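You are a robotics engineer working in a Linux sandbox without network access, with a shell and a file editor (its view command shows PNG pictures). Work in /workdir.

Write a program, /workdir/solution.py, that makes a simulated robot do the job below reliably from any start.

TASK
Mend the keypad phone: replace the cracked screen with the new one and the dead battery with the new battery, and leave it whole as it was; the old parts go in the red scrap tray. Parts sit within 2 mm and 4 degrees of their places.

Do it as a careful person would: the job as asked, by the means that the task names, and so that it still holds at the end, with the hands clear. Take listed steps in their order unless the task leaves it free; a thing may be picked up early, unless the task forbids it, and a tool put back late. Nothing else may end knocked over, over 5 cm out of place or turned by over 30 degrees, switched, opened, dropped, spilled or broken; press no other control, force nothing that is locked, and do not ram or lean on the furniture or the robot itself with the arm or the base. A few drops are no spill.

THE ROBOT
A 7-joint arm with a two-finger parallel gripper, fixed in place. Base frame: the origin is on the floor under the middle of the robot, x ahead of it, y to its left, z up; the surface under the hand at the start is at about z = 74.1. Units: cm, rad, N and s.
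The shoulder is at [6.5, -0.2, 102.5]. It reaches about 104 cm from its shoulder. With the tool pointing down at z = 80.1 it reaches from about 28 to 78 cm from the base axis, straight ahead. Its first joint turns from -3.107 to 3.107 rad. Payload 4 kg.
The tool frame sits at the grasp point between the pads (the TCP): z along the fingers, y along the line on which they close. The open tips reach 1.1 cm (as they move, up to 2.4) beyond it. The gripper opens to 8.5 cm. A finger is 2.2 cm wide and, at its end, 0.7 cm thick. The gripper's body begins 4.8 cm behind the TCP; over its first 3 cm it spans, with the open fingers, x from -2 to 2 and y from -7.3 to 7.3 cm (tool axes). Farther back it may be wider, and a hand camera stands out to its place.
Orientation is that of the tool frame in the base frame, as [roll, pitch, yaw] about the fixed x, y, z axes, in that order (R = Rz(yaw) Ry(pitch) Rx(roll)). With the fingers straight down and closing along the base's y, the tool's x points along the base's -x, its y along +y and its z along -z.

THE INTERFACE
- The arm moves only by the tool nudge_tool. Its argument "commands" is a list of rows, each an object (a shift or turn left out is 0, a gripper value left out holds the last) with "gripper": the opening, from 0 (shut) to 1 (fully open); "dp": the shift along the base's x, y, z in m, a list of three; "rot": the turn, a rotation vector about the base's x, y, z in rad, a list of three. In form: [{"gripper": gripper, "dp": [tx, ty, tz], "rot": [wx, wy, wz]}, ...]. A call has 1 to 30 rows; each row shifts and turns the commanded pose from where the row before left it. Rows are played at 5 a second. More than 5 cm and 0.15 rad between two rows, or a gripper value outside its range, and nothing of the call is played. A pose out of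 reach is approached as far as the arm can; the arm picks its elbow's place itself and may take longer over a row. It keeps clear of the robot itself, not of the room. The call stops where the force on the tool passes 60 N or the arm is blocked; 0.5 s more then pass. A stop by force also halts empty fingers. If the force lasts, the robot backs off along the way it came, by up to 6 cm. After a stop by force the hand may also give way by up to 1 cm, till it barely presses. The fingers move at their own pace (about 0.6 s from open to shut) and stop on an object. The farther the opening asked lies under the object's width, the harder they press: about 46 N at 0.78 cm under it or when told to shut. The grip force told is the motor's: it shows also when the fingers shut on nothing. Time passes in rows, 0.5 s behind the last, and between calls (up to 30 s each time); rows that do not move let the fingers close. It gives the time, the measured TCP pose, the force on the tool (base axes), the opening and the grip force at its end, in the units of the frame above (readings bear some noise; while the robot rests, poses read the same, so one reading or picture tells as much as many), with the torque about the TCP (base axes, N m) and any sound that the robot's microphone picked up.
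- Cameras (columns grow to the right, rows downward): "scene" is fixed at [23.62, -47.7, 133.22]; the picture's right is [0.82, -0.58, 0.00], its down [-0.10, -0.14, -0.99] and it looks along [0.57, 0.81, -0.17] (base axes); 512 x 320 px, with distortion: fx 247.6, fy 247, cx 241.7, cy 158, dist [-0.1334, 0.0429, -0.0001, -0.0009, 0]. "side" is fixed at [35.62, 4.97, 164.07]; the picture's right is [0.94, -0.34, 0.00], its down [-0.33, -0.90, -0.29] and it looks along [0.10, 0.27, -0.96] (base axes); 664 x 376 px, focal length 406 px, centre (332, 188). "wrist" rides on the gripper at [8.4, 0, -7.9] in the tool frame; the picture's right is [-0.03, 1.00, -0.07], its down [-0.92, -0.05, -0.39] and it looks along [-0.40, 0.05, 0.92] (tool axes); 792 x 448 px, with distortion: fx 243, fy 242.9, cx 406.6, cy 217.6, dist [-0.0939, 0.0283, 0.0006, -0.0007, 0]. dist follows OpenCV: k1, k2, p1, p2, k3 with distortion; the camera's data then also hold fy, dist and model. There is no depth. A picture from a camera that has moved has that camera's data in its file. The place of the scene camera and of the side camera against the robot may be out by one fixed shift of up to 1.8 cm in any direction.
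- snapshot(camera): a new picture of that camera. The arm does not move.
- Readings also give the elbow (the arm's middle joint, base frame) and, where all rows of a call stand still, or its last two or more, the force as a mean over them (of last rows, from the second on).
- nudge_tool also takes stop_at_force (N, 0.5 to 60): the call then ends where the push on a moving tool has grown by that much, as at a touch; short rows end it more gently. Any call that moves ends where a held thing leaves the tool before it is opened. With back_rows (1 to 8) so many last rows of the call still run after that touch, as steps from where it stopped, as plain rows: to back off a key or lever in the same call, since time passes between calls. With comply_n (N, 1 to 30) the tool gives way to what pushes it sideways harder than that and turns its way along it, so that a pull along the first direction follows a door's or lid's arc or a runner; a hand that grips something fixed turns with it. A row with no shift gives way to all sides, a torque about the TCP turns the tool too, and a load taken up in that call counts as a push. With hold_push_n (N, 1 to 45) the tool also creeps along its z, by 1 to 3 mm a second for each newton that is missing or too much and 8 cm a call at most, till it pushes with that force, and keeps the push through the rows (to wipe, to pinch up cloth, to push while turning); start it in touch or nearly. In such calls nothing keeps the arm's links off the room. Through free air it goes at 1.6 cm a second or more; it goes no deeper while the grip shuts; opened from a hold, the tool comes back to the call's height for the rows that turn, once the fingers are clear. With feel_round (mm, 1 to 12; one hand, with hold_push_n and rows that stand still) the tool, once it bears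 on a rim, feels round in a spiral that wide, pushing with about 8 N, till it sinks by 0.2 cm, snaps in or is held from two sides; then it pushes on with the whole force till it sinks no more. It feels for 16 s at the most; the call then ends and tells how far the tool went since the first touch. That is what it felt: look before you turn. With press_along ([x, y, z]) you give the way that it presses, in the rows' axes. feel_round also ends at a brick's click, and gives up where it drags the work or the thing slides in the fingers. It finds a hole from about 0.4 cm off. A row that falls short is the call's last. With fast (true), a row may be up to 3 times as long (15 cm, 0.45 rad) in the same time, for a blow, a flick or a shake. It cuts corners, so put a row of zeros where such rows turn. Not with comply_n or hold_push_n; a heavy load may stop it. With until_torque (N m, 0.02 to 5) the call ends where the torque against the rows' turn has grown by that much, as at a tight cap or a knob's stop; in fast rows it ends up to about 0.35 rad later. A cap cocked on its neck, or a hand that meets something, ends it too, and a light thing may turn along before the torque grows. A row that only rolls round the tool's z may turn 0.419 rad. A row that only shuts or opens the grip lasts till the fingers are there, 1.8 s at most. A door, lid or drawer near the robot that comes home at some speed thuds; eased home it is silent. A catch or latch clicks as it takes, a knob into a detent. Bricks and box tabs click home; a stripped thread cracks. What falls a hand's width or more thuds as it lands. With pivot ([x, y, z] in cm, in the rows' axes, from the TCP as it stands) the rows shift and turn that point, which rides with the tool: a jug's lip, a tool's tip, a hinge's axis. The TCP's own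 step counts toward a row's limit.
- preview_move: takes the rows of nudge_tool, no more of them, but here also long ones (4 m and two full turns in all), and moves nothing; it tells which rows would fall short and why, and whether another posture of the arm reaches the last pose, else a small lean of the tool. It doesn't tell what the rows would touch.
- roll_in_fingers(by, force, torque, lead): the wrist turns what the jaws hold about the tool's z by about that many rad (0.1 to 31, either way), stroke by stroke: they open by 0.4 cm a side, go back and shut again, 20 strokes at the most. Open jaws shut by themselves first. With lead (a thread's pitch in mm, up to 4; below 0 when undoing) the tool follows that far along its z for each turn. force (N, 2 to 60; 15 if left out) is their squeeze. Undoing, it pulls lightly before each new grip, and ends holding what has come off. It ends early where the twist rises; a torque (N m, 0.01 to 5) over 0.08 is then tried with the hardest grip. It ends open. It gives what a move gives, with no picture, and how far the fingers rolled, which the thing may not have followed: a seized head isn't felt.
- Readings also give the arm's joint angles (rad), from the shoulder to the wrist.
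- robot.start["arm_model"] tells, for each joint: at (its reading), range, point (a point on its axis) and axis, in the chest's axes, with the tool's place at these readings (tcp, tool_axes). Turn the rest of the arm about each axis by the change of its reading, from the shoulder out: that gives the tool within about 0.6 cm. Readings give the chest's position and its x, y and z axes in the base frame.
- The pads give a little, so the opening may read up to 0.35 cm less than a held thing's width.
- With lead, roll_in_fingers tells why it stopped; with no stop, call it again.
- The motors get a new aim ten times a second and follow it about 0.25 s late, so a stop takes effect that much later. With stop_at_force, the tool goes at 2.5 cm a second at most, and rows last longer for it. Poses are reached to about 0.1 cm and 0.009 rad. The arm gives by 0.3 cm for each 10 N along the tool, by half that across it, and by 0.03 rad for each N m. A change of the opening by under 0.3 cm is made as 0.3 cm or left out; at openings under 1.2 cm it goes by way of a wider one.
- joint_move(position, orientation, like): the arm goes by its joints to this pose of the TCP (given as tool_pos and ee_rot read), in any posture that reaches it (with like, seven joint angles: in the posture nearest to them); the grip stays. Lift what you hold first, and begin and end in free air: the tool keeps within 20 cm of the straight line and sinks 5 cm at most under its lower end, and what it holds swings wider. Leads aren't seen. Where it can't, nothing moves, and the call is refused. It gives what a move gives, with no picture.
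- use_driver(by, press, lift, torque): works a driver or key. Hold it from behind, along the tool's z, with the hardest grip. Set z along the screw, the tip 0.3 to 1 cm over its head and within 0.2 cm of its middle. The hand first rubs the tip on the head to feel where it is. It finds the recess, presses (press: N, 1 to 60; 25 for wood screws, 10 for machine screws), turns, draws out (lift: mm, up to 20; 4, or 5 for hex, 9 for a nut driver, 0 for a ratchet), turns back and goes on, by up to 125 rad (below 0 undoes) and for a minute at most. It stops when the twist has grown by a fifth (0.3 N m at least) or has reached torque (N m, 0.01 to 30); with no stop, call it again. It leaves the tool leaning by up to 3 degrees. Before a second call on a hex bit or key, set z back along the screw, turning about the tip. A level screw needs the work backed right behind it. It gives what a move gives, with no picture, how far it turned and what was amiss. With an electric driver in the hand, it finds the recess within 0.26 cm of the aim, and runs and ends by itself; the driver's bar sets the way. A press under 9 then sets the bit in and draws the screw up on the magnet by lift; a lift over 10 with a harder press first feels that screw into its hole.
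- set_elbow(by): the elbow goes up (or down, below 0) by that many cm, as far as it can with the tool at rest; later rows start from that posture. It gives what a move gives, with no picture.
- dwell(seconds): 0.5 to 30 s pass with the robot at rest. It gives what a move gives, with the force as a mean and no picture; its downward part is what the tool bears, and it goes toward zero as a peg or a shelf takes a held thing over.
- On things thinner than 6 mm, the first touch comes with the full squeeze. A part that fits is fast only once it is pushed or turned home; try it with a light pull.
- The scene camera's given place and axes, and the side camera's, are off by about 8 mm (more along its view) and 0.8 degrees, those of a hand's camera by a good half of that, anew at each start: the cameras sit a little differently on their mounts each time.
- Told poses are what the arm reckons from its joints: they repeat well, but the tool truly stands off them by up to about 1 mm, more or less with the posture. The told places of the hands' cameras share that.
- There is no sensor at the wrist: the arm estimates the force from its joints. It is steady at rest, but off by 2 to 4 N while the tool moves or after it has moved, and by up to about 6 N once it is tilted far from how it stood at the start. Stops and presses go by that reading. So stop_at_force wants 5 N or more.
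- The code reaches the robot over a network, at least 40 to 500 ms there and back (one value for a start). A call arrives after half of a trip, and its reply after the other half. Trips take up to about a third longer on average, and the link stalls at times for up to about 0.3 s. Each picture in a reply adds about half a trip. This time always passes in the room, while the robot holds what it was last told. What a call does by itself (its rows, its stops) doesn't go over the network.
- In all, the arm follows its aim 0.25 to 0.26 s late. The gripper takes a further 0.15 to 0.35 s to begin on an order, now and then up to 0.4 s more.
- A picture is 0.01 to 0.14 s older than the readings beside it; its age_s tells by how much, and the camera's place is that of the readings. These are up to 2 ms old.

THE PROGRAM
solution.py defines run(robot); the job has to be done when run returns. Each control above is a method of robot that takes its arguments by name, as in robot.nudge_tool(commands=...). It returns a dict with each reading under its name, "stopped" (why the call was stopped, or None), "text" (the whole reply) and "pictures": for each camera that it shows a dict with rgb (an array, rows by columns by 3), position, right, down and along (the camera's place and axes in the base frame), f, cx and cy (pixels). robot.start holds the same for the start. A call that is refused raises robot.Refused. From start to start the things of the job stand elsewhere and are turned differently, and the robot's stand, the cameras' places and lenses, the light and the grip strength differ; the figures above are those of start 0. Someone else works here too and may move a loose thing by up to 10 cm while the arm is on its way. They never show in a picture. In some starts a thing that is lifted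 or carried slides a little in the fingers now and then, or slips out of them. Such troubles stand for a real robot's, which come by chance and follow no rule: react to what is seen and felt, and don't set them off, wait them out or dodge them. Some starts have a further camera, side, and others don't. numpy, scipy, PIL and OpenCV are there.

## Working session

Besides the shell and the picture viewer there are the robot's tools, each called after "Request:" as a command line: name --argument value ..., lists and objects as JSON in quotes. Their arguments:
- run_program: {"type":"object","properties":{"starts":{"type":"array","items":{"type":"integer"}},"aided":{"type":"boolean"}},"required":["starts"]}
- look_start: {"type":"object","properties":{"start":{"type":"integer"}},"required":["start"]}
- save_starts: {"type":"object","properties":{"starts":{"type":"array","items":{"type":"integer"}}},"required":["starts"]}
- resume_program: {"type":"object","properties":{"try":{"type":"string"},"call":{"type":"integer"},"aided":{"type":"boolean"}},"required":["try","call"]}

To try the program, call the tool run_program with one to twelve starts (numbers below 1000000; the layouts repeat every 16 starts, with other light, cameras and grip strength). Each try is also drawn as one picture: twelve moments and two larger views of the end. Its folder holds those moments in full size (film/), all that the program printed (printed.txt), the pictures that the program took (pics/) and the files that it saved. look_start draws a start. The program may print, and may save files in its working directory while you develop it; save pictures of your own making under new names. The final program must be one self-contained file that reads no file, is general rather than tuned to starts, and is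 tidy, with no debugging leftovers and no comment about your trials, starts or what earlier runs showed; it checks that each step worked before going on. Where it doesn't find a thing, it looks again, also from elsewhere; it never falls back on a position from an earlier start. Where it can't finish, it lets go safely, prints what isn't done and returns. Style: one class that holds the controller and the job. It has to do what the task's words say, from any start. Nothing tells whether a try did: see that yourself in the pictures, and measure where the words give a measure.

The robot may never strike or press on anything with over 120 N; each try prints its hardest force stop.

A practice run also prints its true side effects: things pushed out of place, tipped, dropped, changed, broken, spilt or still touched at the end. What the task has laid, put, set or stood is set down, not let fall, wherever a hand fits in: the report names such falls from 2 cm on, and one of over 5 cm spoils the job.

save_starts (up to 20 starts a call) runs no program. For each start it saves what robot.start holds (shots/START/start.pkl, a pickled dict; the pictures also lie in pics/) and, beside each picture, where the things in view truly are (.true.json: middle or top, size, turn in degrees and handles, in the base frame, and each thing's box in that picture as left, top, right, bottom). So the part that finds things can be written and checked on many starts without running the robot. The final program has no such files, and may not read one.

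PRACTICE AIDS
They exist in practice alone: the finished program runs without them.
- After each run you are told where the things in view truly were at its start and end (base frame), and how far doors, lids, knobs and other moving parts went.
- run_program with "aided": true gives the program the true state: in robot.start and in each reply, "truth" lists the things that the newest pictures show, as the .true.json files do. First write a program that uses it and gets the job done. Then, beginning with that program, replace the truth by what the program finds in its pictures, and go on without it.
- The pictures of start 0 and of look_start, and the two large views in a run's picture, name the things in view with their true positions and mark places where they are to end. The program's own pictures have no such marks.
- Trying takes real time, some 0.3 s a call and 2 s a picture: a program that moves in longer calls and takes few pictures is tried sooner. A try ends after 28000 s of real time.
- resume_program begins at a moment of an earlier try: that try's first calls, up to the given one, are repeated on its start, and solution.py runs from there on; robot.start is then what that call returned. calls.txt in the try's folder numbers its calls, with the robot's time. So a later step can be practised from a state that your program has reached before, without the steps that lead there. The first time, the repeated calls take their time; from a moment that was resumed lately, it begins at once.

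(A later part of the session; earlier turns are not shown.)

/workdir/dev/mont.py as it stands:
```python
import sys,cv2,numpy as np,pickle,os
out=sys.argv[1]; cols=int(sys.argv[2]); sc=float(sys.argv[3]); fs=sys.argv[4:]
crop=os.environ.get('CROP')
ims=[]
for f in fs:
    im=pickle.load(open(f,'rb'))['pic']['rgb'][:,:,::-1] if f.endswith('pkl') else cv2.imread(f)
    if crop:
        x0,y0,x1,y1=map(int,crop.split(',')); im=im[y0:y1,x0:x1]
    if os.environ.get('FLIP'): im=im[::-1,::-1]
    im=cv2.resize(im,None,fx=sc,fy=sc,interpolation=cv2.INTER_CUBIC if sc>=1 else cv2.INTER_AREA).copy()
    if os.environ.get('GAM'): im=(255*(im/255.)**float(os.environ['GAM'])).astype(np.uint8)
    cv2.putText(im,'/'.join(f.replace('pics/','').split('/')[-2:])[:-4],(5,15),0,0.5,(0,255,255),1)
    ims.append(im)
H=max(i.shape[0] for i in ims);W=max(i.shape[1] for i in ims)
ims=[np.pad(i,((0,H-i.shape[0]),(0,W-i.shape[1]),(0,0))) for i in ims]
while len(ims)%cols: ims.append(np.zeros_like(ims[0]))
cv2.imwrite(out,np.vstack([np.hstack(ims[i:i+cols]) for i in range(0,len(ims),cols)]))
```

View /workdir/tmp/b.png

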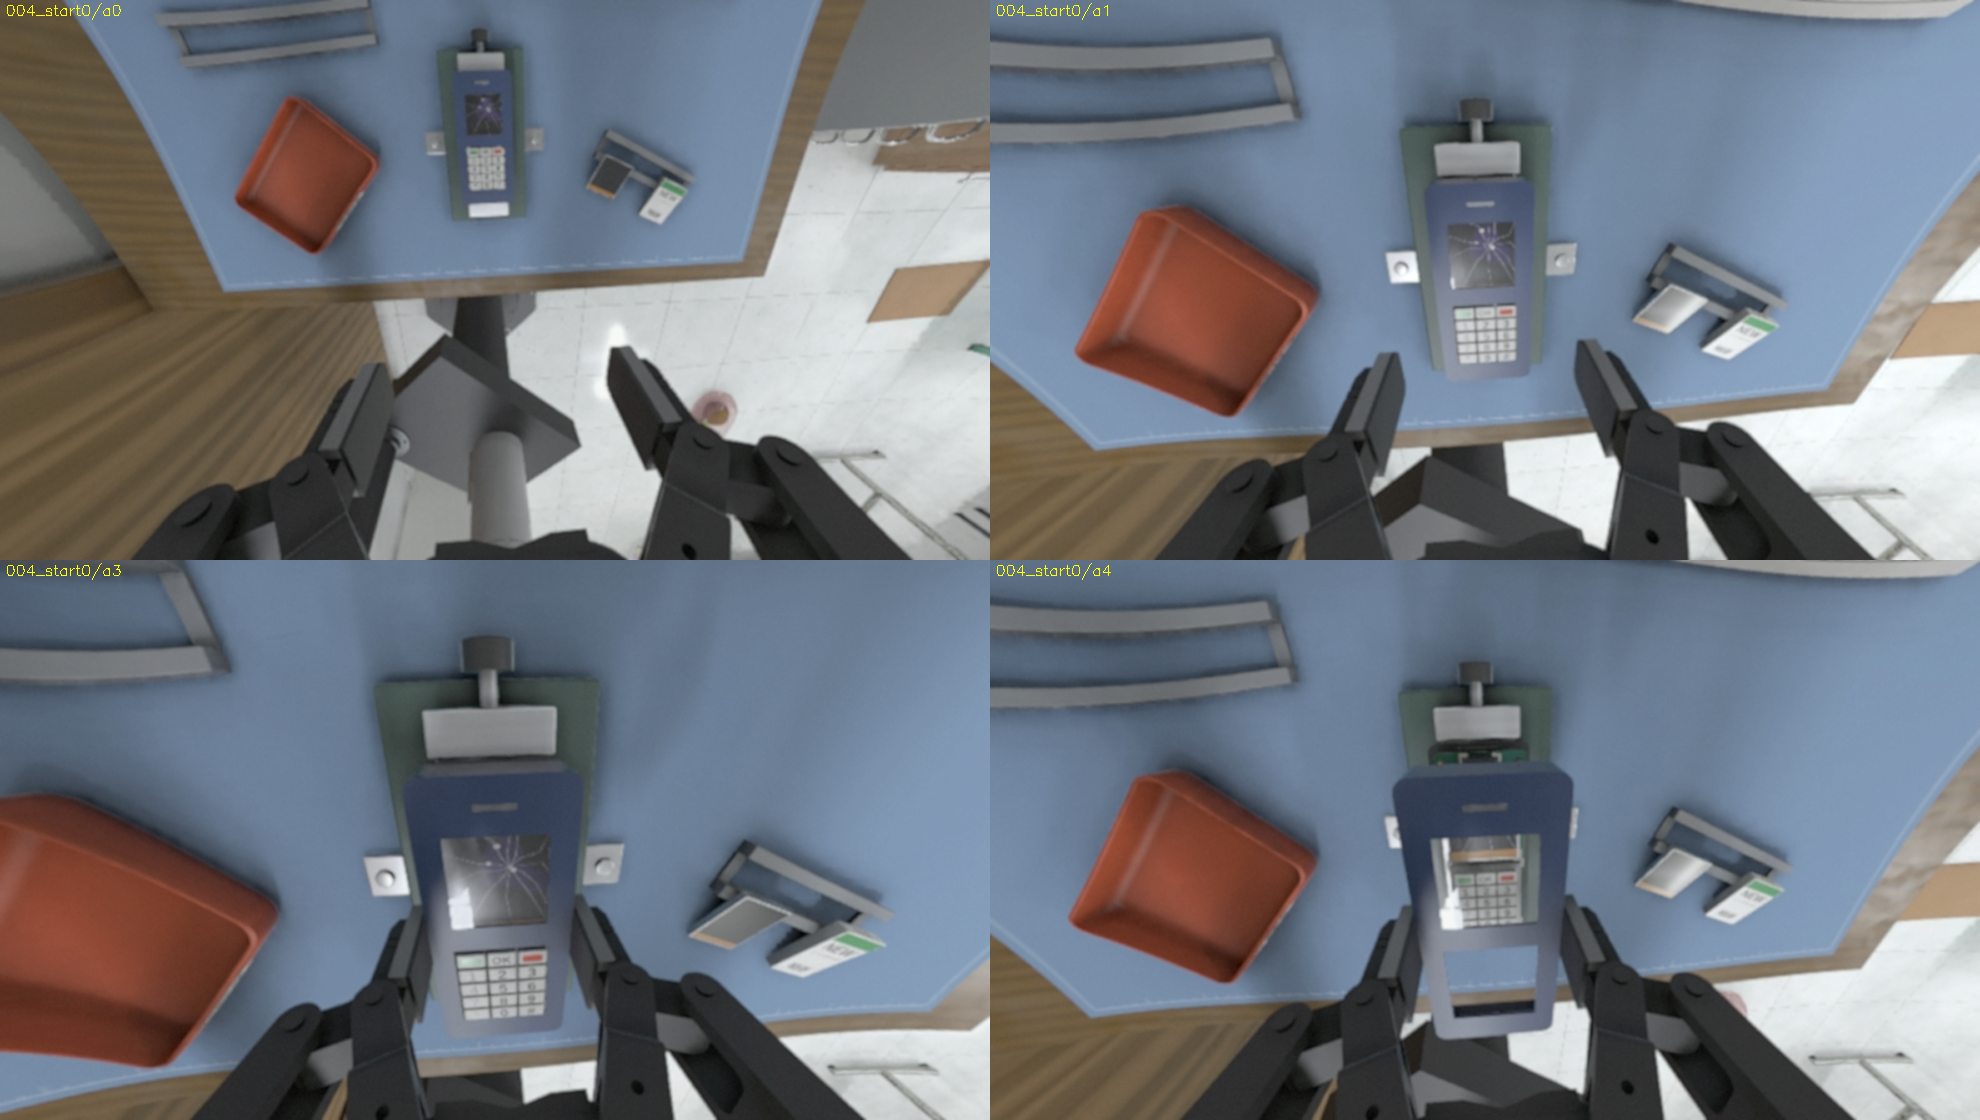

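```bash
cd /workdir; cat > dev/base.py <<'EOF'
import numpy as np, cv2, pickle, json
from scipy.spatial.transform import Rotation as Rot
Z=np.array([0,0,1.])
def down(yaw, lean=0.0):
    """tool axes: fingers down, camera (tool +x) toward heading yaw; lean>0 swings the camera down/outwards"""
    h=np.array([np.cos(yaw),np.sin(yaw),0.]); y=np.array([np.sin(yaw),-np.cos(yaw),0.])
    R=np.column_stack([h,y,[0,0,-1.]])
    return Rot.from_rotvec(-y*lean).as_matrix()@R
def tip(g): return np.sqrt(5.71**2-(3.76-(8.5-g)/2)**2)-3.22

class B:
    def __init__(s,robot):
        s.r=robot; s.truth={}; s.take(robot.start); s.n=0
        s.cp=s.p.copy(); s.cR=s.R.copy()
    def take(s,o):
        if 'tool_pos' in o:
            s.o=o
            s.p=np.array(o['tool_pos'],float); s.R=Rot.from_euler('xyz',o['ee_rot']).as_matrix()
        for t in (o.get('truth') or []):
            if isinstance(t,dict) and 'name' in t: s.truth[t['name']]=t
        return o
    def say(s,tag=''):
        o=s.o; print(tag,'t',o['time_s'],'p',o['tool_pos'],'err',np.round(s.p-s.cp,2),'rerr',np.round(Rot.from_matrix(s.R@s.cR.T).as_rotvec(),3),'F',o['force'],'T',o['wrist_torque'],'gap',o['finger_gap'],'ff',o['finger_force'],'stop',o['stopped'], o.get('heard',''))
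    def jm(s,p,R,like=None):
        az=np.arctan2(p[1],p[0]-6)
        o=s.take(s.r.joint_move(position=[float(x) for x in p],orientation=list(Rot.from_matrix(R).as_euler('xyz')),like=like or [az,0.4,0,1.4,0,1.3,0]))
        s.cp=np.array(p,float); s.cR=R
        return o
    def go(s,p=None,R=None,g=None,step=4.0,rstep=0.13,still=0,**kw):
        p=s.cp if p is None else np.array(p,float); R=s.cR if R is None else R
        d=p-s.cp; w=Rot.from_matrix(R@s.cR.T).as_rotvec()
        n=max(1,int(np.ceil(max(np.linalg.norm(d)/step,np.linalg.norm(w)/rstep))))
        rows=[{'dp':list(d/n/100),'rot':list(w/n)} for _ in range(n)]+[{} for _ in range(still)]
        if g is not None: rows[0]['gripper']=float(g/8.5)
        for i in range(0,len(rows),30):
            o=s.take(s.r.nudge_tool(commands=rows[i:i+30],**kw))
            if o['stopped']:
                u=d/max(1e-9,np.linalg.norm(d)); s.cp=s.cp+u*((s.p-s.cp)@u); return o
        s.cp=p.copy(); s.cR=R
        return o
    def grip(s,g):
        return s.take(s.r.nudge_tool(commands=[{'gripper':float(min(1,g/8.5))}]))
    def snap(s,name,cam='wrist'):
        o=s.take(s.r.snapshot(camera=cam))
        pic=o['pictures'][cam]
        pickle.dump(dict(pic=pic,truth=o.get('truth'),p=s.p,R=s.R,gap=s.o['finger_gap']),open(f'{name}.pkl','wb'))
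        return o
    def orbit(s,C,yaw,tag,ex=()):
        """close views of the point C"""
        views=[(0,-0.41,12,0),(0,-0.41,12,3.5),(0,-0.41,12,-3.5),(0,0.3,12,2),(np.pi/2,0.35,12,0),(np.pi/2,0.8,14,0),(np.pi/2,-0.41,11,0),(2.6,0.3,13,-2),(1.0,-0.2,16,0),(-np.pi/2,0.35,12,0)]
        h=np.array([np.cos(yaw),np.sin(yaw),0])
        for i,(dy,lean,dist,off) in enumerate(views):
            R=down(yaw+dy,lean); a=R@np.array([-0.4,0,0.92])
            P=C+h*off-a*dist-R@np.array([8,0,-7.9])
            P[2]=max(P[2],C[2]+3.5)
            s.go(P,R,g=8.5,still=1); s.say(tag+str(i)); s.snap(tag+str(i))
        s.go(C+Z*8,down(yaw))
EOF
cat dev/base.py > solution.py; cat >> solution.py <<'EOF'
def run(robot):
    b=B(robot)
    c=b.truth['front cover']; C=np.array(c['centre']); yaw=np.radians(c['yaw']+90)
    h=np.array([np.cos(yaw),np.sin(yaw),0]); l=np.array([-h[1],h[0],0])
    R=down(yaw); z0=74.1; W=c['size'][0]; zf=c['foot_top_z'][0]
    b.jm(C+Z*25-h*8,R); b.say(); b.snap('a0')
    b.orbit(C+Z*0.9,yaw,'c')
    b.go(C+Z*8,R,g=W+1.2); 
    b.go([C[0],C[1],zf+0.5+tip(W)],R,step=2,still=2); b.say('down')
    b.grip(W-0.6); b.say('grip');  b.snap('a1')
    b.go(b.cp+Z*1.5,step=0.2); b.say('pull'); b.go(b.cp+Z*3)
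    Q=C-l*24+h*2
    b.go([Q[0],Q[1],b.cp[2]]); b.snap('a2')
    b.go([Q[0],Q[1],z0+0.5+tip(W)+0.5]); b.say()
    b.go(b.cp-Z*0.7,step=0.2); b.say('set'); b.grip(W+1.2); b.say(); b.go(b.cp+Z*10); b.snap('a3')
    b.go(C+Z*8,R)
    b.orbit(C+Z*0.5,yaw,'d')
    for t in b.truth.values(): print(t)
EOF
```

```text
(no output)
```

Request:
run_program --starts '[17]' --aided true

```text
start 17: the program ran to its end; ended at 85 s after 58 calls; force stops 0; side effects: none; picture: runs/005_start17/film.png
truly, at the start (base frame, cm): new battery middle [61.7, 34.1, 75.1], turned -26.0 degrees; new screen middle [55.0, 37.4, 75.0], turned -25.0 degrees; keypad middle [51.6, 47.4, 79.0], turned -49.0 degrees; front cover middle [53.6, 49.2, 78.4], turned -49.0 degrees; cracked screen middle [55.3, 50.6, 78.8], turned -49.0 degrees; scrap tray top [38.7, 58.0, 74.5], turned -78.0 degrees
truly, at the end (base frame, cm): new battery middle [61.7, 34.1, 75.1], turned -26.0 degrees; new screen middle [55.0, 37.4, 75.0], turned -25.0 degrees; main board middle [53.6, 49.2, 78.6], turned -49.0 degrees; keypad middle [51.6, 47.4, 79.0], turned -49.0 degrees; earpiece middle [57.6, 52.7, 78.8], turned -49.0 degrees; microphone middle [49.5, 45.5, 78.8], turned -49.0 degrees; front cover middle [70.9, 32.4, 75.0], turned -49.0 degrees; cracked screen middle [55.3, 50.6, 78.8], turned -49.0 degrees; scrap tray top [38.7, 58.0, 74.5], turned -78.0 degrees; red scrap tray middle [38.7, 58.0, 75.4], turned -78.0 degrees; spares rest middle [59.1, 30.5, 74.7], turned -52.0 degrees; parts rest middle [51.7, 71.3, 74.6], turned -24.0 degrees; leaflet middle [76.1, 70.5, 86.7], turned -55.0 degrees
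96  0.079 -0.005] F [0.3, -1.9, -0.9] T [-0.05, 0.04, -0.03] gap 8.53 ff 0.1 stop None 
d6 t 70.0 p [55.42, 45.21, 82.27] err [-0.93 -0.83 -0.13] rerr [0.093 0.082 0.   ] F [1.1, 1.6, 0.0] T [-0.38, 0.18, 0.23] gap 8.53 ff 0.0 stop None 
d7 t 73.0 p [52.6, 47.27, 83.51] err [-0.94 -0.87 -0.1 ] rerr [-0.029  0.121  0.002] F [0.7, -0.5, -0.9] T [-0.08, 0.13, 0.05] gap 8.53 ff 0.0 stop None 
d8 t 76.5 p [53.16, 45.42, 85.14] err [-0.86 -0.89 -0.13] rerr [0.123 0.017 0.003] F [2.3, 0.3, -1.5] T [-0.18, 0.31, 0.16] gap 8.53 ff 0.1 stop None 
d9 t 81.5 p [51.55, 49.82, 82.7] err [-0.78 -0.84 -0.25] rerr [-0.092 -0.089 -0.002] F [2.0, 0.2, -0.8] T [-0.24, 0.26, 0.08] gap 8.53 ff 0.1 stop None 
{'name': 'new battery', 'centre': [61.7, 34.1, 75.1], 'size': [3.6, 5.4, 0.8], 'yaw': -26.0, 'tilt': 11, 'foot_top_z': [74.1, 76.1]}
{'name': 'new screen', 'centre': [55.0, 37.4, 75.0], 'size': [4.0, 4.6, 0.5], 'yaw': -25.0, 'tilt': 19, 'foot_top_z': [74.1, 75.8]}
{'name': 'keypad', 'centre': [51.6, 47.4, 79.0], 'size': [4.2, 4.7, 0.9], 'yaw': -49.0, 'tilt': 0, 'foot_top_z': [78.5, 79.4]}
{'name': 'front cover', 'centre': [70.9, 32.4, 75.0], 'size': [5.6, 12.7, 1.7], 'yaw': -49.0, 'tilt': 0, 'foot_top_z': [74.2, 75.9]}
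{'name': 'cracked screen', 'centre': [55.3, 50.6, 78.8], 'size': [4.0, 4.6, 0.5], 'yaw': -49.0, 'tilt': 0, 'foot_top_z': [78.5, 79.0]}
{'name': 'scrap tray', 'top': [38.7, 58.0, 74.5], 'size': [14.3, 10.4], 'yaw': -78.0}
{'name': 'red scrap tray', 'centre': [38.7, 58.0, 75.4], 'size': [14.9, 11.0, 2.5], 'yaw': -78.0, 'tilt': 0, 'foot_top_z': [74.1, 76.6]}
{'name': 'spares rest', 'centre': [59.1, 30.5, 74.7], 'size': [12.6, 3.3, 1.1], 'yaw': -52.0, 'tilt': 0, 'foot_top_z': [74.1, 75.2]}
{'name': 'parts rest', 'centre': [51.7, 71.3, 74.6], 'size': [18.8, 3.8, 1.0], 'yaw': -24.0, 'tilt': 0, 'foot_top_z': [74.2, 75.1]}
{'name': 'leaflet', 'centre': [76.1, 70.5, 86.7], 'size': [39.7, 18.2, 25.1], 'yaw': -55.0, 'tilt': 0, 'foot_top_z': [74.1, 99.2]}
{'name': 'main board', 'centre': [53.6, 49.2, 78.6], 'size': [4.8, 12.0, 0.4], 'yaw': -49.0, 'tilt': 0, 'foot_top_z': [78.4, 78.7]}
{'name': 'earpiece', 'centre': [57.6, 52.7, 78.8], 'size': [1.8, 0.9, 0.5], 'yaw': -49.0, 'tilt': 0, 'foot_top_z': [78.5, 79.0]}
{'name': 'microphone', 'centre': [49.5, 45.5, 78.8], 'size': [1.2, 0.6, 0.5], 'yaw': -49.0, 'tilt': 0, 'foot_top_z': [78.5, 79.0]}
{'name': 'dead battery', 'centre': [53.1, 48.6, 77.9], 'size': [3.6, 5.4, 0.8], 'yaw': -49.0, 'tilt': 0, 'foot_top_z': [77.5, 78.3]}
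```

```bash
cd /workdir; R=runs/005_start17; grep -v "^{'name\|^chest" $R/printed.txt;  CROP=150,0,650,448 python3 dev/mont.py tmp/b.png 2 2 $R/d{1,2}.pkl;  python3 dev/mont.py tmp/a.png 2 1.25 $R/d{3,4,5,6,7,8}.pkl
```

```text
 t 7.0 p [47.51, 43.95, 103.37] err [-0.05 -0.   -0.03] rerr [-0.001 -0.001  0.003] F [0.3, 0.4, 0.2] T [-0.29, 0.05, 0.1] gap 8.53 ff 0.2 stop None 
c0 t 9.3 p [50.41, 46.42, 82.85] err [-0.03 -0.03  0.05] rerr [-0.002  0.001 -0.   ] F [0.9, 1.2, 0.1] T [-0.31, 0.05, 0.08] gap 8.53 ff 0.0 stop None 
c1 t 10.5 p [53.11, 48.71, 82.81] err [ 0.03 -0.04  0.01] rerr [-0.003  0.001 -0.   ] F [1.4, -1.2, -1.2] T [0.04, 0.1, 0.19] gap 8.53 ff 0.1 stop None 
c2 t 11.8 p [47.82, 44.17, 82.83] err [0.02 0.01 0.03] rerr [-0.002  0.001 -0.   ] F [1.2, -0.1, -1.4] T [-0.05, 0.24, 0.06] gap 8.53 ff 0.1 stop None 
c3 t 14.7 p [52.54, 48.34, 83.23] err [-0.96 -0.78 -0.02] rerr [ 0.077 -0.089  0.001] F [0.4, 3.2, -0.6] T [-0.77, 0.15, 0.12] gap 8.53 ff 0.1 stop None 
c4 t 18.3 p [53.83, 46.89, 83.33] err [-1.04 -0.85 -0.02] rerr [0.087 0.081 0.001] F [-1.1, -0.3, -1.7] T [-0.08, -0.17, 0.07] gap 8.53 ff 0.0 stop None 
c5 t 20.0 p [51.28, 49.76, 84.43] err [-1.07 -0.87 -0.06] rerr [ 0.089  0.077 -0.002] F [-0.9, -2.7, 0.5] T [0.16, 0.04, 0.2] gap 8.53 ff 0.0 stop None 
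c6 t 23.0 p [55.32, 45.16, 82.81] err [-1.03 -0.88  0.01] rerr [ 0.089  0.076 -0.004] F [2.3, 1.6, 0.3] T [-0.36, 0.34, 0.34] gap 8.53 ff 0.0 stop None 
c7 t 25.9 p [52.5, 47.27, 83.99] err [-1.04 -0.87 -0.02] rerr [-0.024  0.118  0.003] F [1.2, 0.9, -1.7] T [-0.23, 0.18, 0.1] gap 8.53 ff 0.1 stop None 
c8 t 29.5 p [53.07, 45.4, 85.66] err [-0.95 -0.91 -0.01] rerr [ 0.117  0.018 -0.003] F [2.3, 2.2, -1.2] T [-0.49, 0.34, 0.19] gap 8.53 ff 0.1 stop None 
c9 t 34.4 p [51.41, 49.9, 83.27] err [-0.92 -0.76 -0.08] rerr [-0.092 -0.085 -0.001] F [1.1, -1.2, -1.2] T [-0.04, 0.17, 0.13] gap 8.53 ff 0.0 stop None 
down t 40.8 p [52.77, 48.39, 79.96] err [-0.83 -0.81 -0.14] rerr [ 0.084 -0.089  0.001] F [1.2, -0.7, -1.1] T [-0.03, 0.22, 0.16] gap 6.84 ff 0.1 stop None 
grip t 42.0 p [52.77, 48.39, 79.99] err [-0.83 -0.81 -0.11] rerr [ 0.084 -0.089  0.001] F [1.1, -0.6, -0.8] T [-0.04, 0.23, 0.16] gap 5.55 ff 37.7 stop None 
pull t 44.4 p [52.78, 48.34, 81.5] err [-0.82 -0.86 -0.1 ] rerr [ 0.084 -0.089  0.001] F [1.6, 0.2, -1.3] T [-0.18, 0.22, -0.02] gap 5.55 ff 37.8 stop None pop
 t 48.5 p [70.0, 31.58, 77.06] err [-0.85 -0.82 -0.04] rerr [ 0.087 -0.091  0.001] F [0.4, 2.5, -0.6] T [-0.57, 0.06, -0.09] gap 5.55 ff 36.8 stop None 
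set t 49.9 p [70.04, 31.64, 76.6] err [-0.81 -0.76  0.2 ] rerr [ 0.083 -0.089 -0.   ] F [0.9, 2.4, 3.2] T [-0.7, 0.06, -0.01] gap 5.55 ff 37.8 stop None 
 t 51.0 p [70.01, 31.57, 76.27] err [-0.84 -0.83 -0.13] rerr [ 0.083 -0.089 -0.   ] F [1.1, 2.3, -0.6] T [-0.49, 0.21, -0.02] gap 6.84 ff 0.1 stop None 
d0 t 56.1 p [49.59, 45.57, 82.28] err [-0.85 -0.88 -0.12] rerr [ 0.079 -0.093  0.003] F [2.8, 0.1, -0.6] T [-0.06, 0.22, 0.2] gap 8.53 ff 0.0 stop None 
d1 t 57.3 p [52.18, 47.93, 82.21] err [-0.9  -0.82 -0.19] rerr [ 0.078 -0.092  0.003] F [1.0, -2.0, 0.5] T [0.05, 0.1, 0.09] gap 8.53 ff 0.0 stop None 
d2 t 58.7 p [46.94, 43.3, 82.27] err [-0.86 -0.86 -0.13] rerr [ 0.079 -0.093  0.003] F [1.6, -0.6, 1.3] T [-0.05, 0.29, 0.11] gap 8.53 ff 0.0 stop None 
d3 t 61.8 p [52.67, 48.28, 82.68] err [-0.83 -0.84 -0.17] rerr [ 0.081 -0.095 -0.003] F [2.5, 2.5, -1.5] T [-0.58, 0.47, 0.09] gap 8.53 ff 0.2 stop None 
d4 t 65.3 p [53.89, 46.91, 82.85] err [-0.98 -0.83 -0.1 ] rerr [ 0.086  0.079 -0.003] F [2.1, 3.0, -0.8] T [-0.56, 0.38, -0.03] gap 8.53 ff 0.0 stop None 
d5 t 67.0 p [51.36, 49.75, 83.99] err [-0.99 -0.88 -0.1 ] rerr [ 0.096  0.079 -0.005] F [0.3, -1.9, -0.9] T [-0.05, 0.04, -0.03] gap 8.53 ff 0.1 stop None 
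d6 t 70.0 p [55.42, 45.21, 82.27] err [-0.93 -0.83 -0.13] rerr [0.093 0.082 0.   ] F [1.1, 1.6, 0.0] T [-0.38, 0.18, 0.23] gap 8.53 ff 0.0 stop None 
d7 t 73.0 p [52.6, 47.27, 83.51] err [-0.94 -0.87 -0.1 ] rerr [-0.029  0.121  0.002] F [0.7, -0.5, -0.9] T [-0.08, 0.13, 0.05] gap 8.53 ff 0.0 stop None 
d8 t 76.5 p [53.16, 45.42, 85.14] err [-0.86 -0.89 -0.13] rerr [0.123 0.017 0.003] F [2.3, 0.3, -1.5] T [-0.18, 0.31, 0.16] gap 8.53 ff 0.1 stop None 
d9 t 81.5 p [51.55, 49.82, 82.7] err [-0.78 -0.84 -0.25] rerr [-0.092 -0.089 -0.002] F [2.0, 0.2, -0.8] T [-0.24, 0.26, 0.08] gap 8.53 ff 0.1 stop None 
```

View /workdir/tmp/b.png

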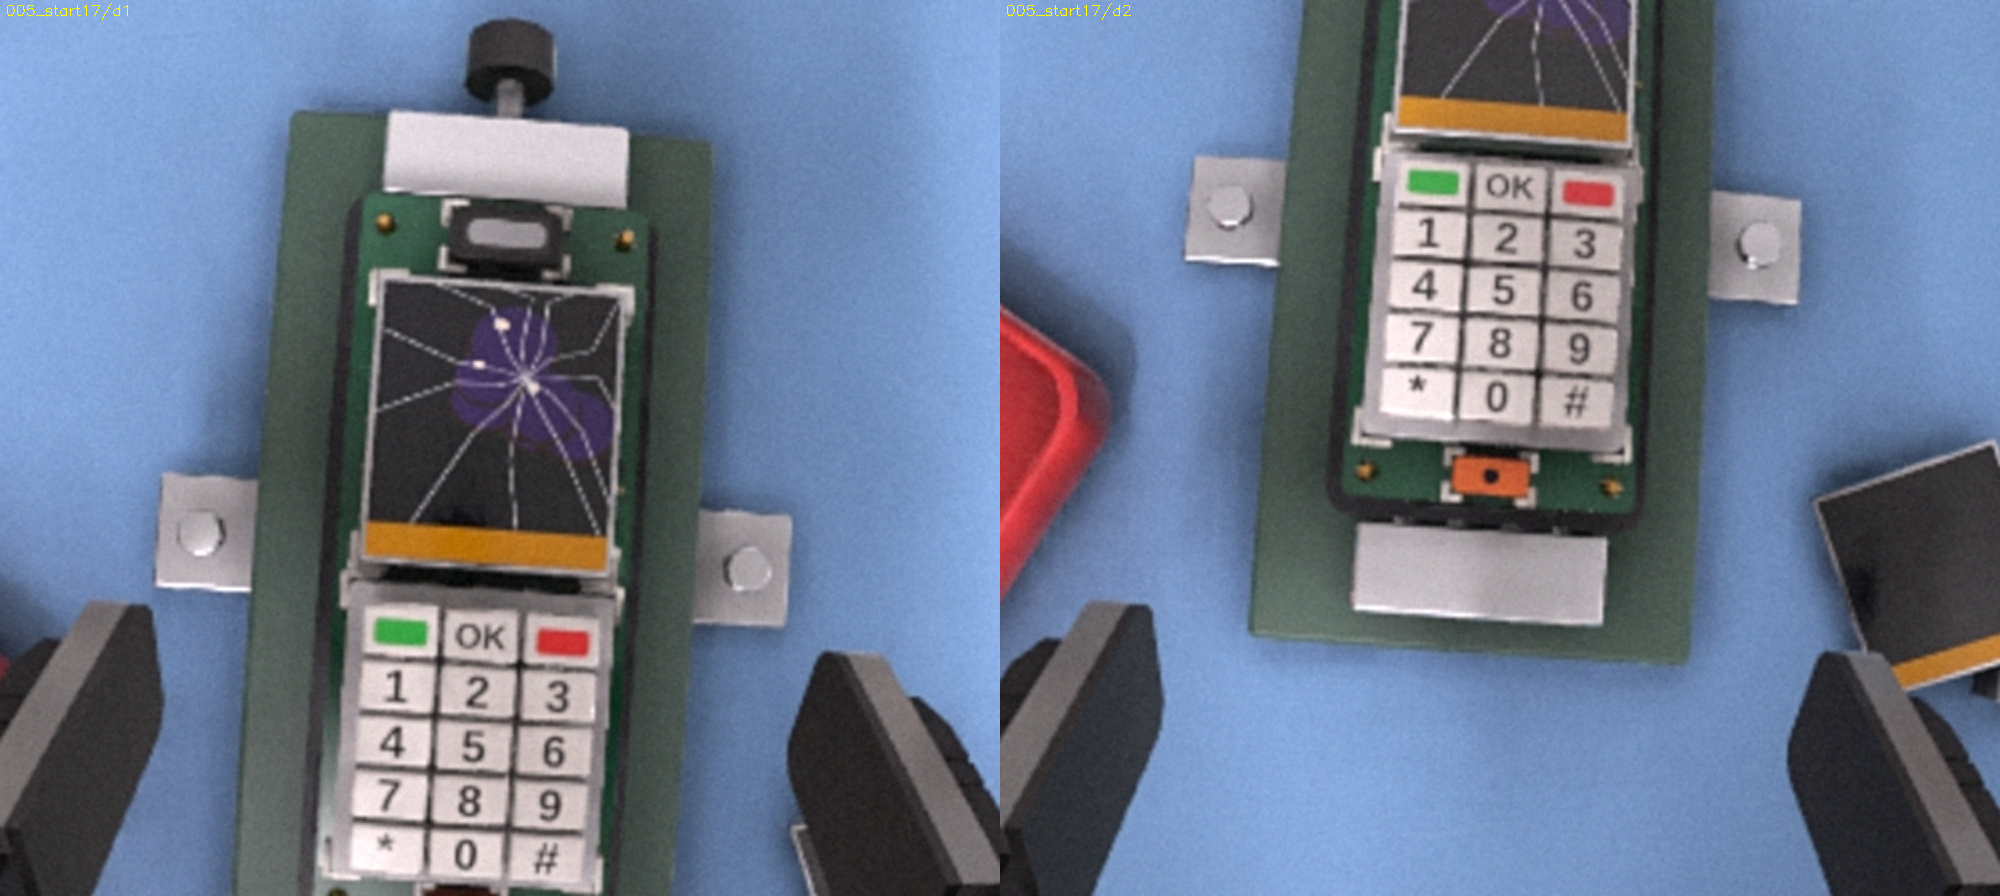

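View /workdir/tmp/a.png

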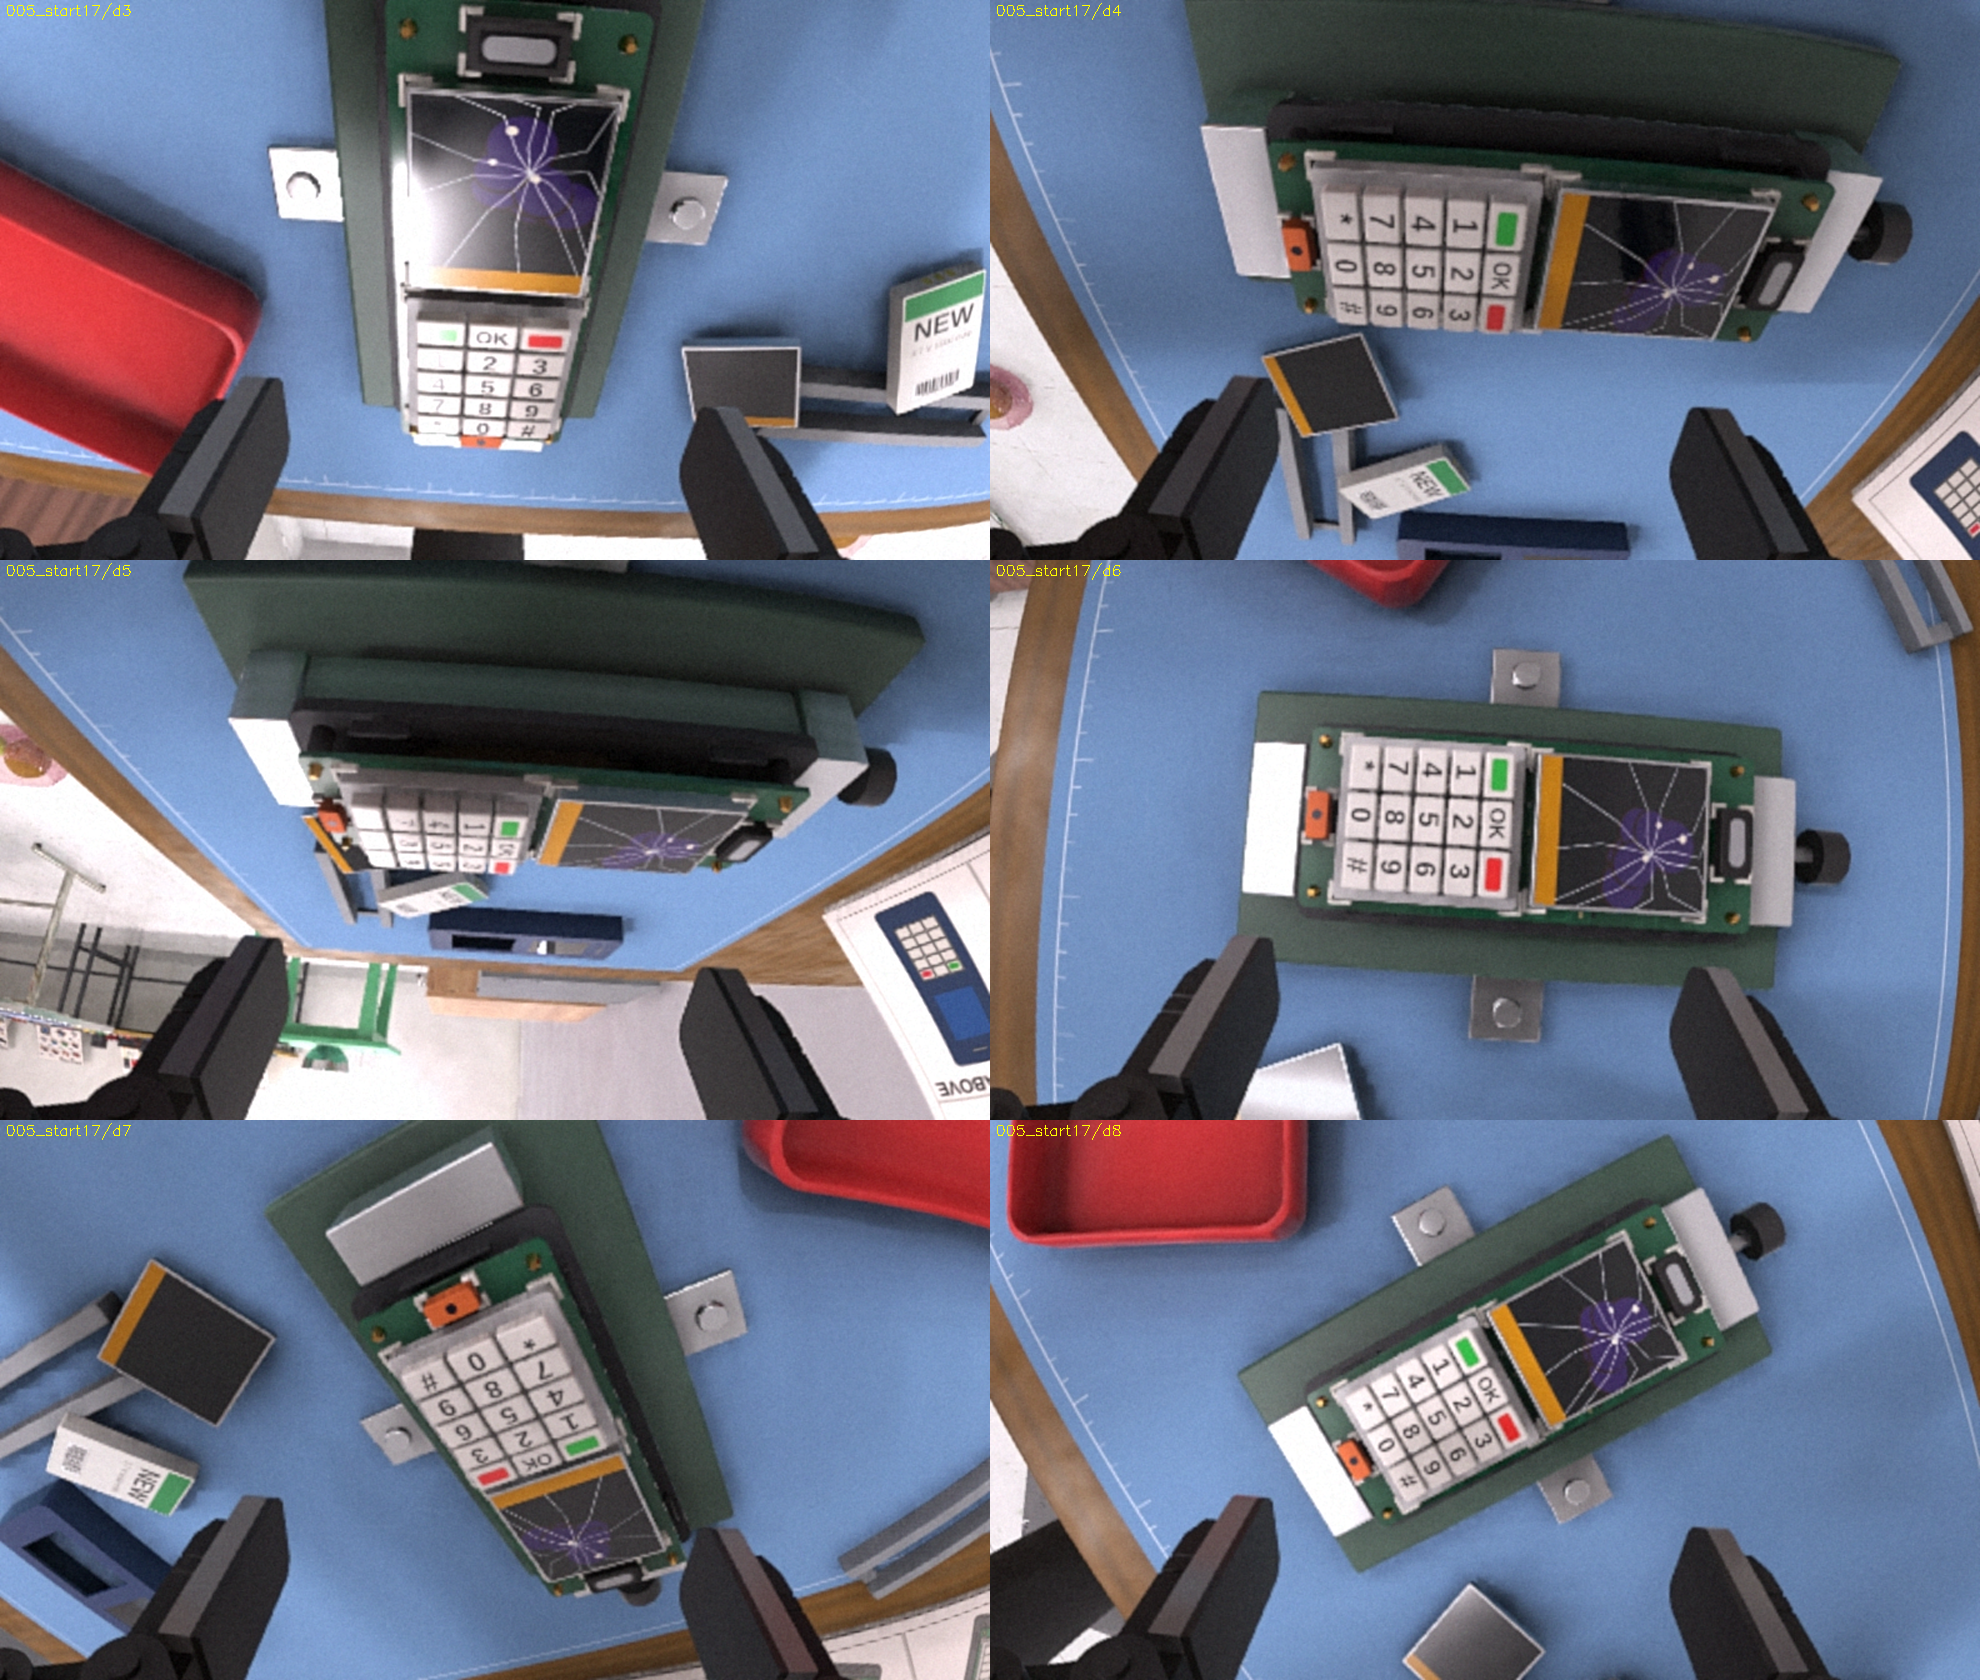

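```bash
cd /workdir; python3 - <<'EOF'
s=open('dev/base.py').read()
s=s.replace("""        s.cp=p.copy(); s.cR=R
        return o
    def grip""","""        s.cp=p.copy(); s.cR=R
        if 'short' in o['text'] or np.linalg.norm(Rot.from_matrix(R@s.R.T).as_rotvec())>0.03:
            print('SHORT',o['text'].split('\\n')[9:], list(o)); s.cp=s.p.copy(); s.cR=s.R.copy()
        return o
    def grip""")
s=s.replace("(0,0.3,12,2)","(0,0.1,12,2)")
open('dev/base.py','w').write(s)
EOF
cat dev/base.py > solution.py; cat >> solution.py <<'EOF'
def run(robot):
    b=B(robot)
    C=np.array([53.6,49.2,78.4]); yaw=np.radians(-49+90)
    h=np.array([np.cos(yaw),np.sin(yaw),0]); l=np.array([-h[1],h[0],0])
    R=down(yaw); z0=74.15
    b.go(C+Z*8+h*12,down(yaw,0.4)); b.say()
    b.go(C+Z*8,R,g=5); b.say()
    for d in [h,l,Z,-h,-l,-Z]:
        for i in range(5):
            b.go(b.cp+d*0.02); b.say('small')
    S=np.array([55.3,50.6,0])
    b.go(S+Z*(78.65+tip(4)+1),R,still=1); b.go(b.cp-Z,step=0.5); b.say('down'); b.snap('s0')
    b.grip(3.7); b.say('grip')
    for i in range(4): b.go(b.cp+Z*0.2); b.say('pull')
    b.go(b.cp+Z*3); b.snap('s1')
    T=np.array([38.7,58,0])+l*3
    b.go(T+Z*b.cp[2]); b.snap('s2'); b.go(T+Z*(74.6+0.1+tip(4)+0.3)); b.go(b.cp-Z*0.4,step=0.2); b.say('set'); b.grip(5); b.say(); b.go(b.cp+Z*8); b.snap('s3')
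    b.go(C+Z*8,R)
    b.orbit(C+Z*0.3+h*1.5,yaw,'e')
    b.go(C+Z*8,R,g=5.8)
    b.go([C[0],C[1],78.0+tip(4.8)+1]); b.go(b.cp-Z,step=0.5); b.say('down'); b.snap('b0')
    b.grip(4.5); b.say('grip'); b.snap('b1')
    for i in range(6): b.go(b.cp+Z*0.2); b.say('pull')
    b.go(b.cp+Z*2,step=1); b.snap('b2')
    Q=C-l*12+h*7
    b.go([Q[0],Q[1],b.cp[2]],step=2); b.snap('b3')
    b.go([Q[0],Q[1],z0+tip(4.8)+0.3],step=1.5); b.say(); b.go(b.cp-Z*0.4,step=0.2); b.say('set'); b.snap('b4'); b.grip(5.8); b.say(); b.snap('b5'); b.go(b.cp+Z*8); b.snap('b6')
    b.go(C+Z*8,R)
    b.orbit(C,yaw,'f')
    b.go(C+Z*8,R,g=4.6)
    S=np.array([53.1,48.6,0])
    b.go(S+Z*(77.7+tip(3.6)+1),R,still=1); b.go(b.cp-Z,step=0.5); b.say('down'); b.snap('t0')
    b.grip(3.3); b.say('grip')
    for i in range(6): b.go(b.cp+Z*0.2); b.say('pull')
    b.go(b.cp+Z*3); b.snap('t1')
    T=np.array([38.7,58,0])-l*3
    b.go(T+Z*b.cp[2]); b.snap('t2'); b.go(T+Z*(74.6+0.2+tip(3.6)+0.3)); b.go(b.cp-Z*0.4,step=0.2); b.say('set'); b.grip(4.5); b.say(); b.go(b.cp+Z*8); b.snap('t3')
    b.go(C+Z*8,R)
    b.orbit(C-Z*0.7,yaw,'g')
    for t in b.truth.values(): print(t)
EOF
```

```text
(no output)
```

Request:
resume_program --try "005_start17" --call 58 --aided true

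```text
start 17: the program ran to its end; ended at 262 s after 158 calls; force stops 0; side effects: none; picture: runs/006_start17/film.png
truly, at the start (base frame, cm): new battery middle [61.7, 34.1, 75.1], turned -26.0 degrees; new screen middle [55.0, 37.4, 75.0], turned -25.0 degrees; keypad middle [51.6, 47.4, 79.0], turned -49.0 degrees; front cover middle [53.6, 49.2, 78.4], turned -49.0 degrees; cracked screen middle [55.3, 50.6, 78.8], turned -49.0 degrees; scrap tray top [38.7, 58.0, 74.5], turned -78.0 degrees
truly, at the end (base frame, cm): new battery middle [61.7, 34.1, 75.1], turned -26.0 degrees; new screen middle [55.0, 37.4, 75.0], turned -25.0 degrees; main board middle [63.4, 45.6, 74.3], turned -49.0 degrees; keypad middle [61.3, 43.8, 74.8], turned -48.0 degrees; earpiece middle [67.4, 49.1, 74.5], turned -48.0 degrees; microphone middle [56.6, 38.6, 74.4], turned 53.0 degrees; front cover middle [70.9, 32.4, 75.0], turned -49.0 degrees; cracked screen middle [36.8, 60.3, 74.8], turned -49.0 degrees; dead battery middle [40.7, 55.7, 74.9], turned -49.0 degrees; scrap tray top [38.7, 58.0, 74.5], turned -78.0 degrees; red scrap tray middle [38.7, 58.0, 75.4], turned -78.0 degrees; spares rest middle [59.1, 30.5, 74.7], turned -52.0 degrees; parts rest middle [51.7, 71.3, 74.6], turned -24.0 degrees; leaflet middle [76.1, 70.5, 86.7], turned -55.0 degrees
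err [0. 0. 0.] F [-1.6, -1.5, -1.7] T [-0.06, -0.11, 0.19] gap 8.48 ff 0.0 stop None 
g6 t 247.4 p [56.35, 46.0, 81.21] err [ 0.   -0.04  0.01] rerr [ 0.    -0.002  0.005] F [1.8, 2.4, -0.9] T [-0.36, 0.24, 0.28] gap 8.48 ff 0.1 stop None 
g7 t 250.4 p [53.53, 48.12, 82.46] err [-0.01 -0.02  0.05] rerr [0.    0.003 0.004] F [1.6, -0.8, -0.1] T [0.08, 0.28, 0.1] gap 8.48 ff 0.1 stop None 
g8 t 253.9 p [54.09, 46.27, 84.12] err [ 0.07 -0.04  0.05] rerr [-0.003  0.     0.001] F [1.7, 0.9, -1.2] T [-0.28, 0.22, 0.11] gap 8.48 ff 0.0 stop None 
g9 t 258.8 p [52.47, 50.7, 81.75] err [0.14 0.04 0.  ] rerr [ 0.001 -0.003  0.002] F [3.2, 0.7, -1.7] T [-0.33, 0.54, 0.31] gap 8.48 ff 0.1 stop None 
{'name': 'new battery', 'centre': [61.7, 34.1, 75.1], 'size': [3.6, 5.4, 0.8], 'yaw': -26.0, 'tilt': 11, 'foot_top_z': [74.1, 76.1]}
{'name': 'new screen', 'centre': [55.0, 37.4, 75.0], 'size': [4.0, 4.6, 0.5], 'yaw': -25.0, 'tilt': 19, 'foot_top_z': [74.1, 75.8]}
{'name': 'keypad', 'centre': [61.3, 43.8, 74.8], 'size': [4.2, 4.7, 0.9], 'yaw': -48.0, 'tilt': 0, 'foot_top_z': [74.3, 75.2]}
{'name': 'front cover', 'centre': [70.9, 32.4, 75.0], 'size': [5.6, 12.7, 1.7], 'yaw': -49.0, 'tilt': 0, 'foot_top_z': [74.2, 75.9]}
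{'name': 'cracked screen', 'centre': [36.8, 60.3, 74.8], 'size': [4.0, 4.6, 0.5], 'yaw': -49.0, 'tilt': 0, 'foot_top_z': [74.5, 75.0]}
{'name': 'scrap tray', 'top': [38.7, 58.0, 74.5], 'size': [14.3, 10.4], 'yaw': -78.0}
{'name': 'red scrap tray', 'centre': [38.7, 58.0, 75.4], 'size': [14.9, 11.0, 2.5], 'yaw': -78.0, 'tilt': 0, 'foot_top_z': [74.1, 76.6]}
{'name': 'spares rest', 'centre': [59.1, 30.5, 74.7], 'size': [12.6, 3.3, 1.1], 'yaw': -52.0, 'tilt': 0, 'foot_top_z': [74.1, 75.2]}
{'name': 'parts rest', 'centre': [51.7, 71.3, 74.6], 'size': [18.8, 3.8, 1.0], 'yaw': -24.0, 'tilt': 0, 'foot_top_z': [74.2, 75.1]}
{'name': 'leaflet', 'centre': [76.1, 70.5, 86.7], 'size': [39.7, 18.2, 25.1], 'yaw': -55.0, 'tilt': 0, 'foot_top_z': [74.1, 99.2]}
{'name': 'main board', 'centre': [63.4, 45.6, 74.3], 'size': [4.8, 12.0, 0.4], 'yaw': -49.0, 'tilt': 0, 'foot_top_z': [74.1, 74.5]}
{'name': 'earpiece', 'centre': [67.4, 49.1, 74.5], 'size': [1.8, 0.9, 0.5], 'yaw': -48.0, 'tilt': 0, 'foot_top_z': [74.3, 74.8]}
{'name': 'microphone', 'centre': [56.6, 38.6, 74.4], 'size': [1.2, 0.6, 0.5], 'yaw': 53.0, 'tilt': 0, 'foot_top_z': [74.1, 74.6]}
{'name': 'dead battery', 'centre': [40.7, 55.7, 74.9], 'size': [3.6, 5.4, 0.8], 'yaw': -49.0, 'tilt': 0, 'foot_top_z': [74.5, 75.3]}
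```

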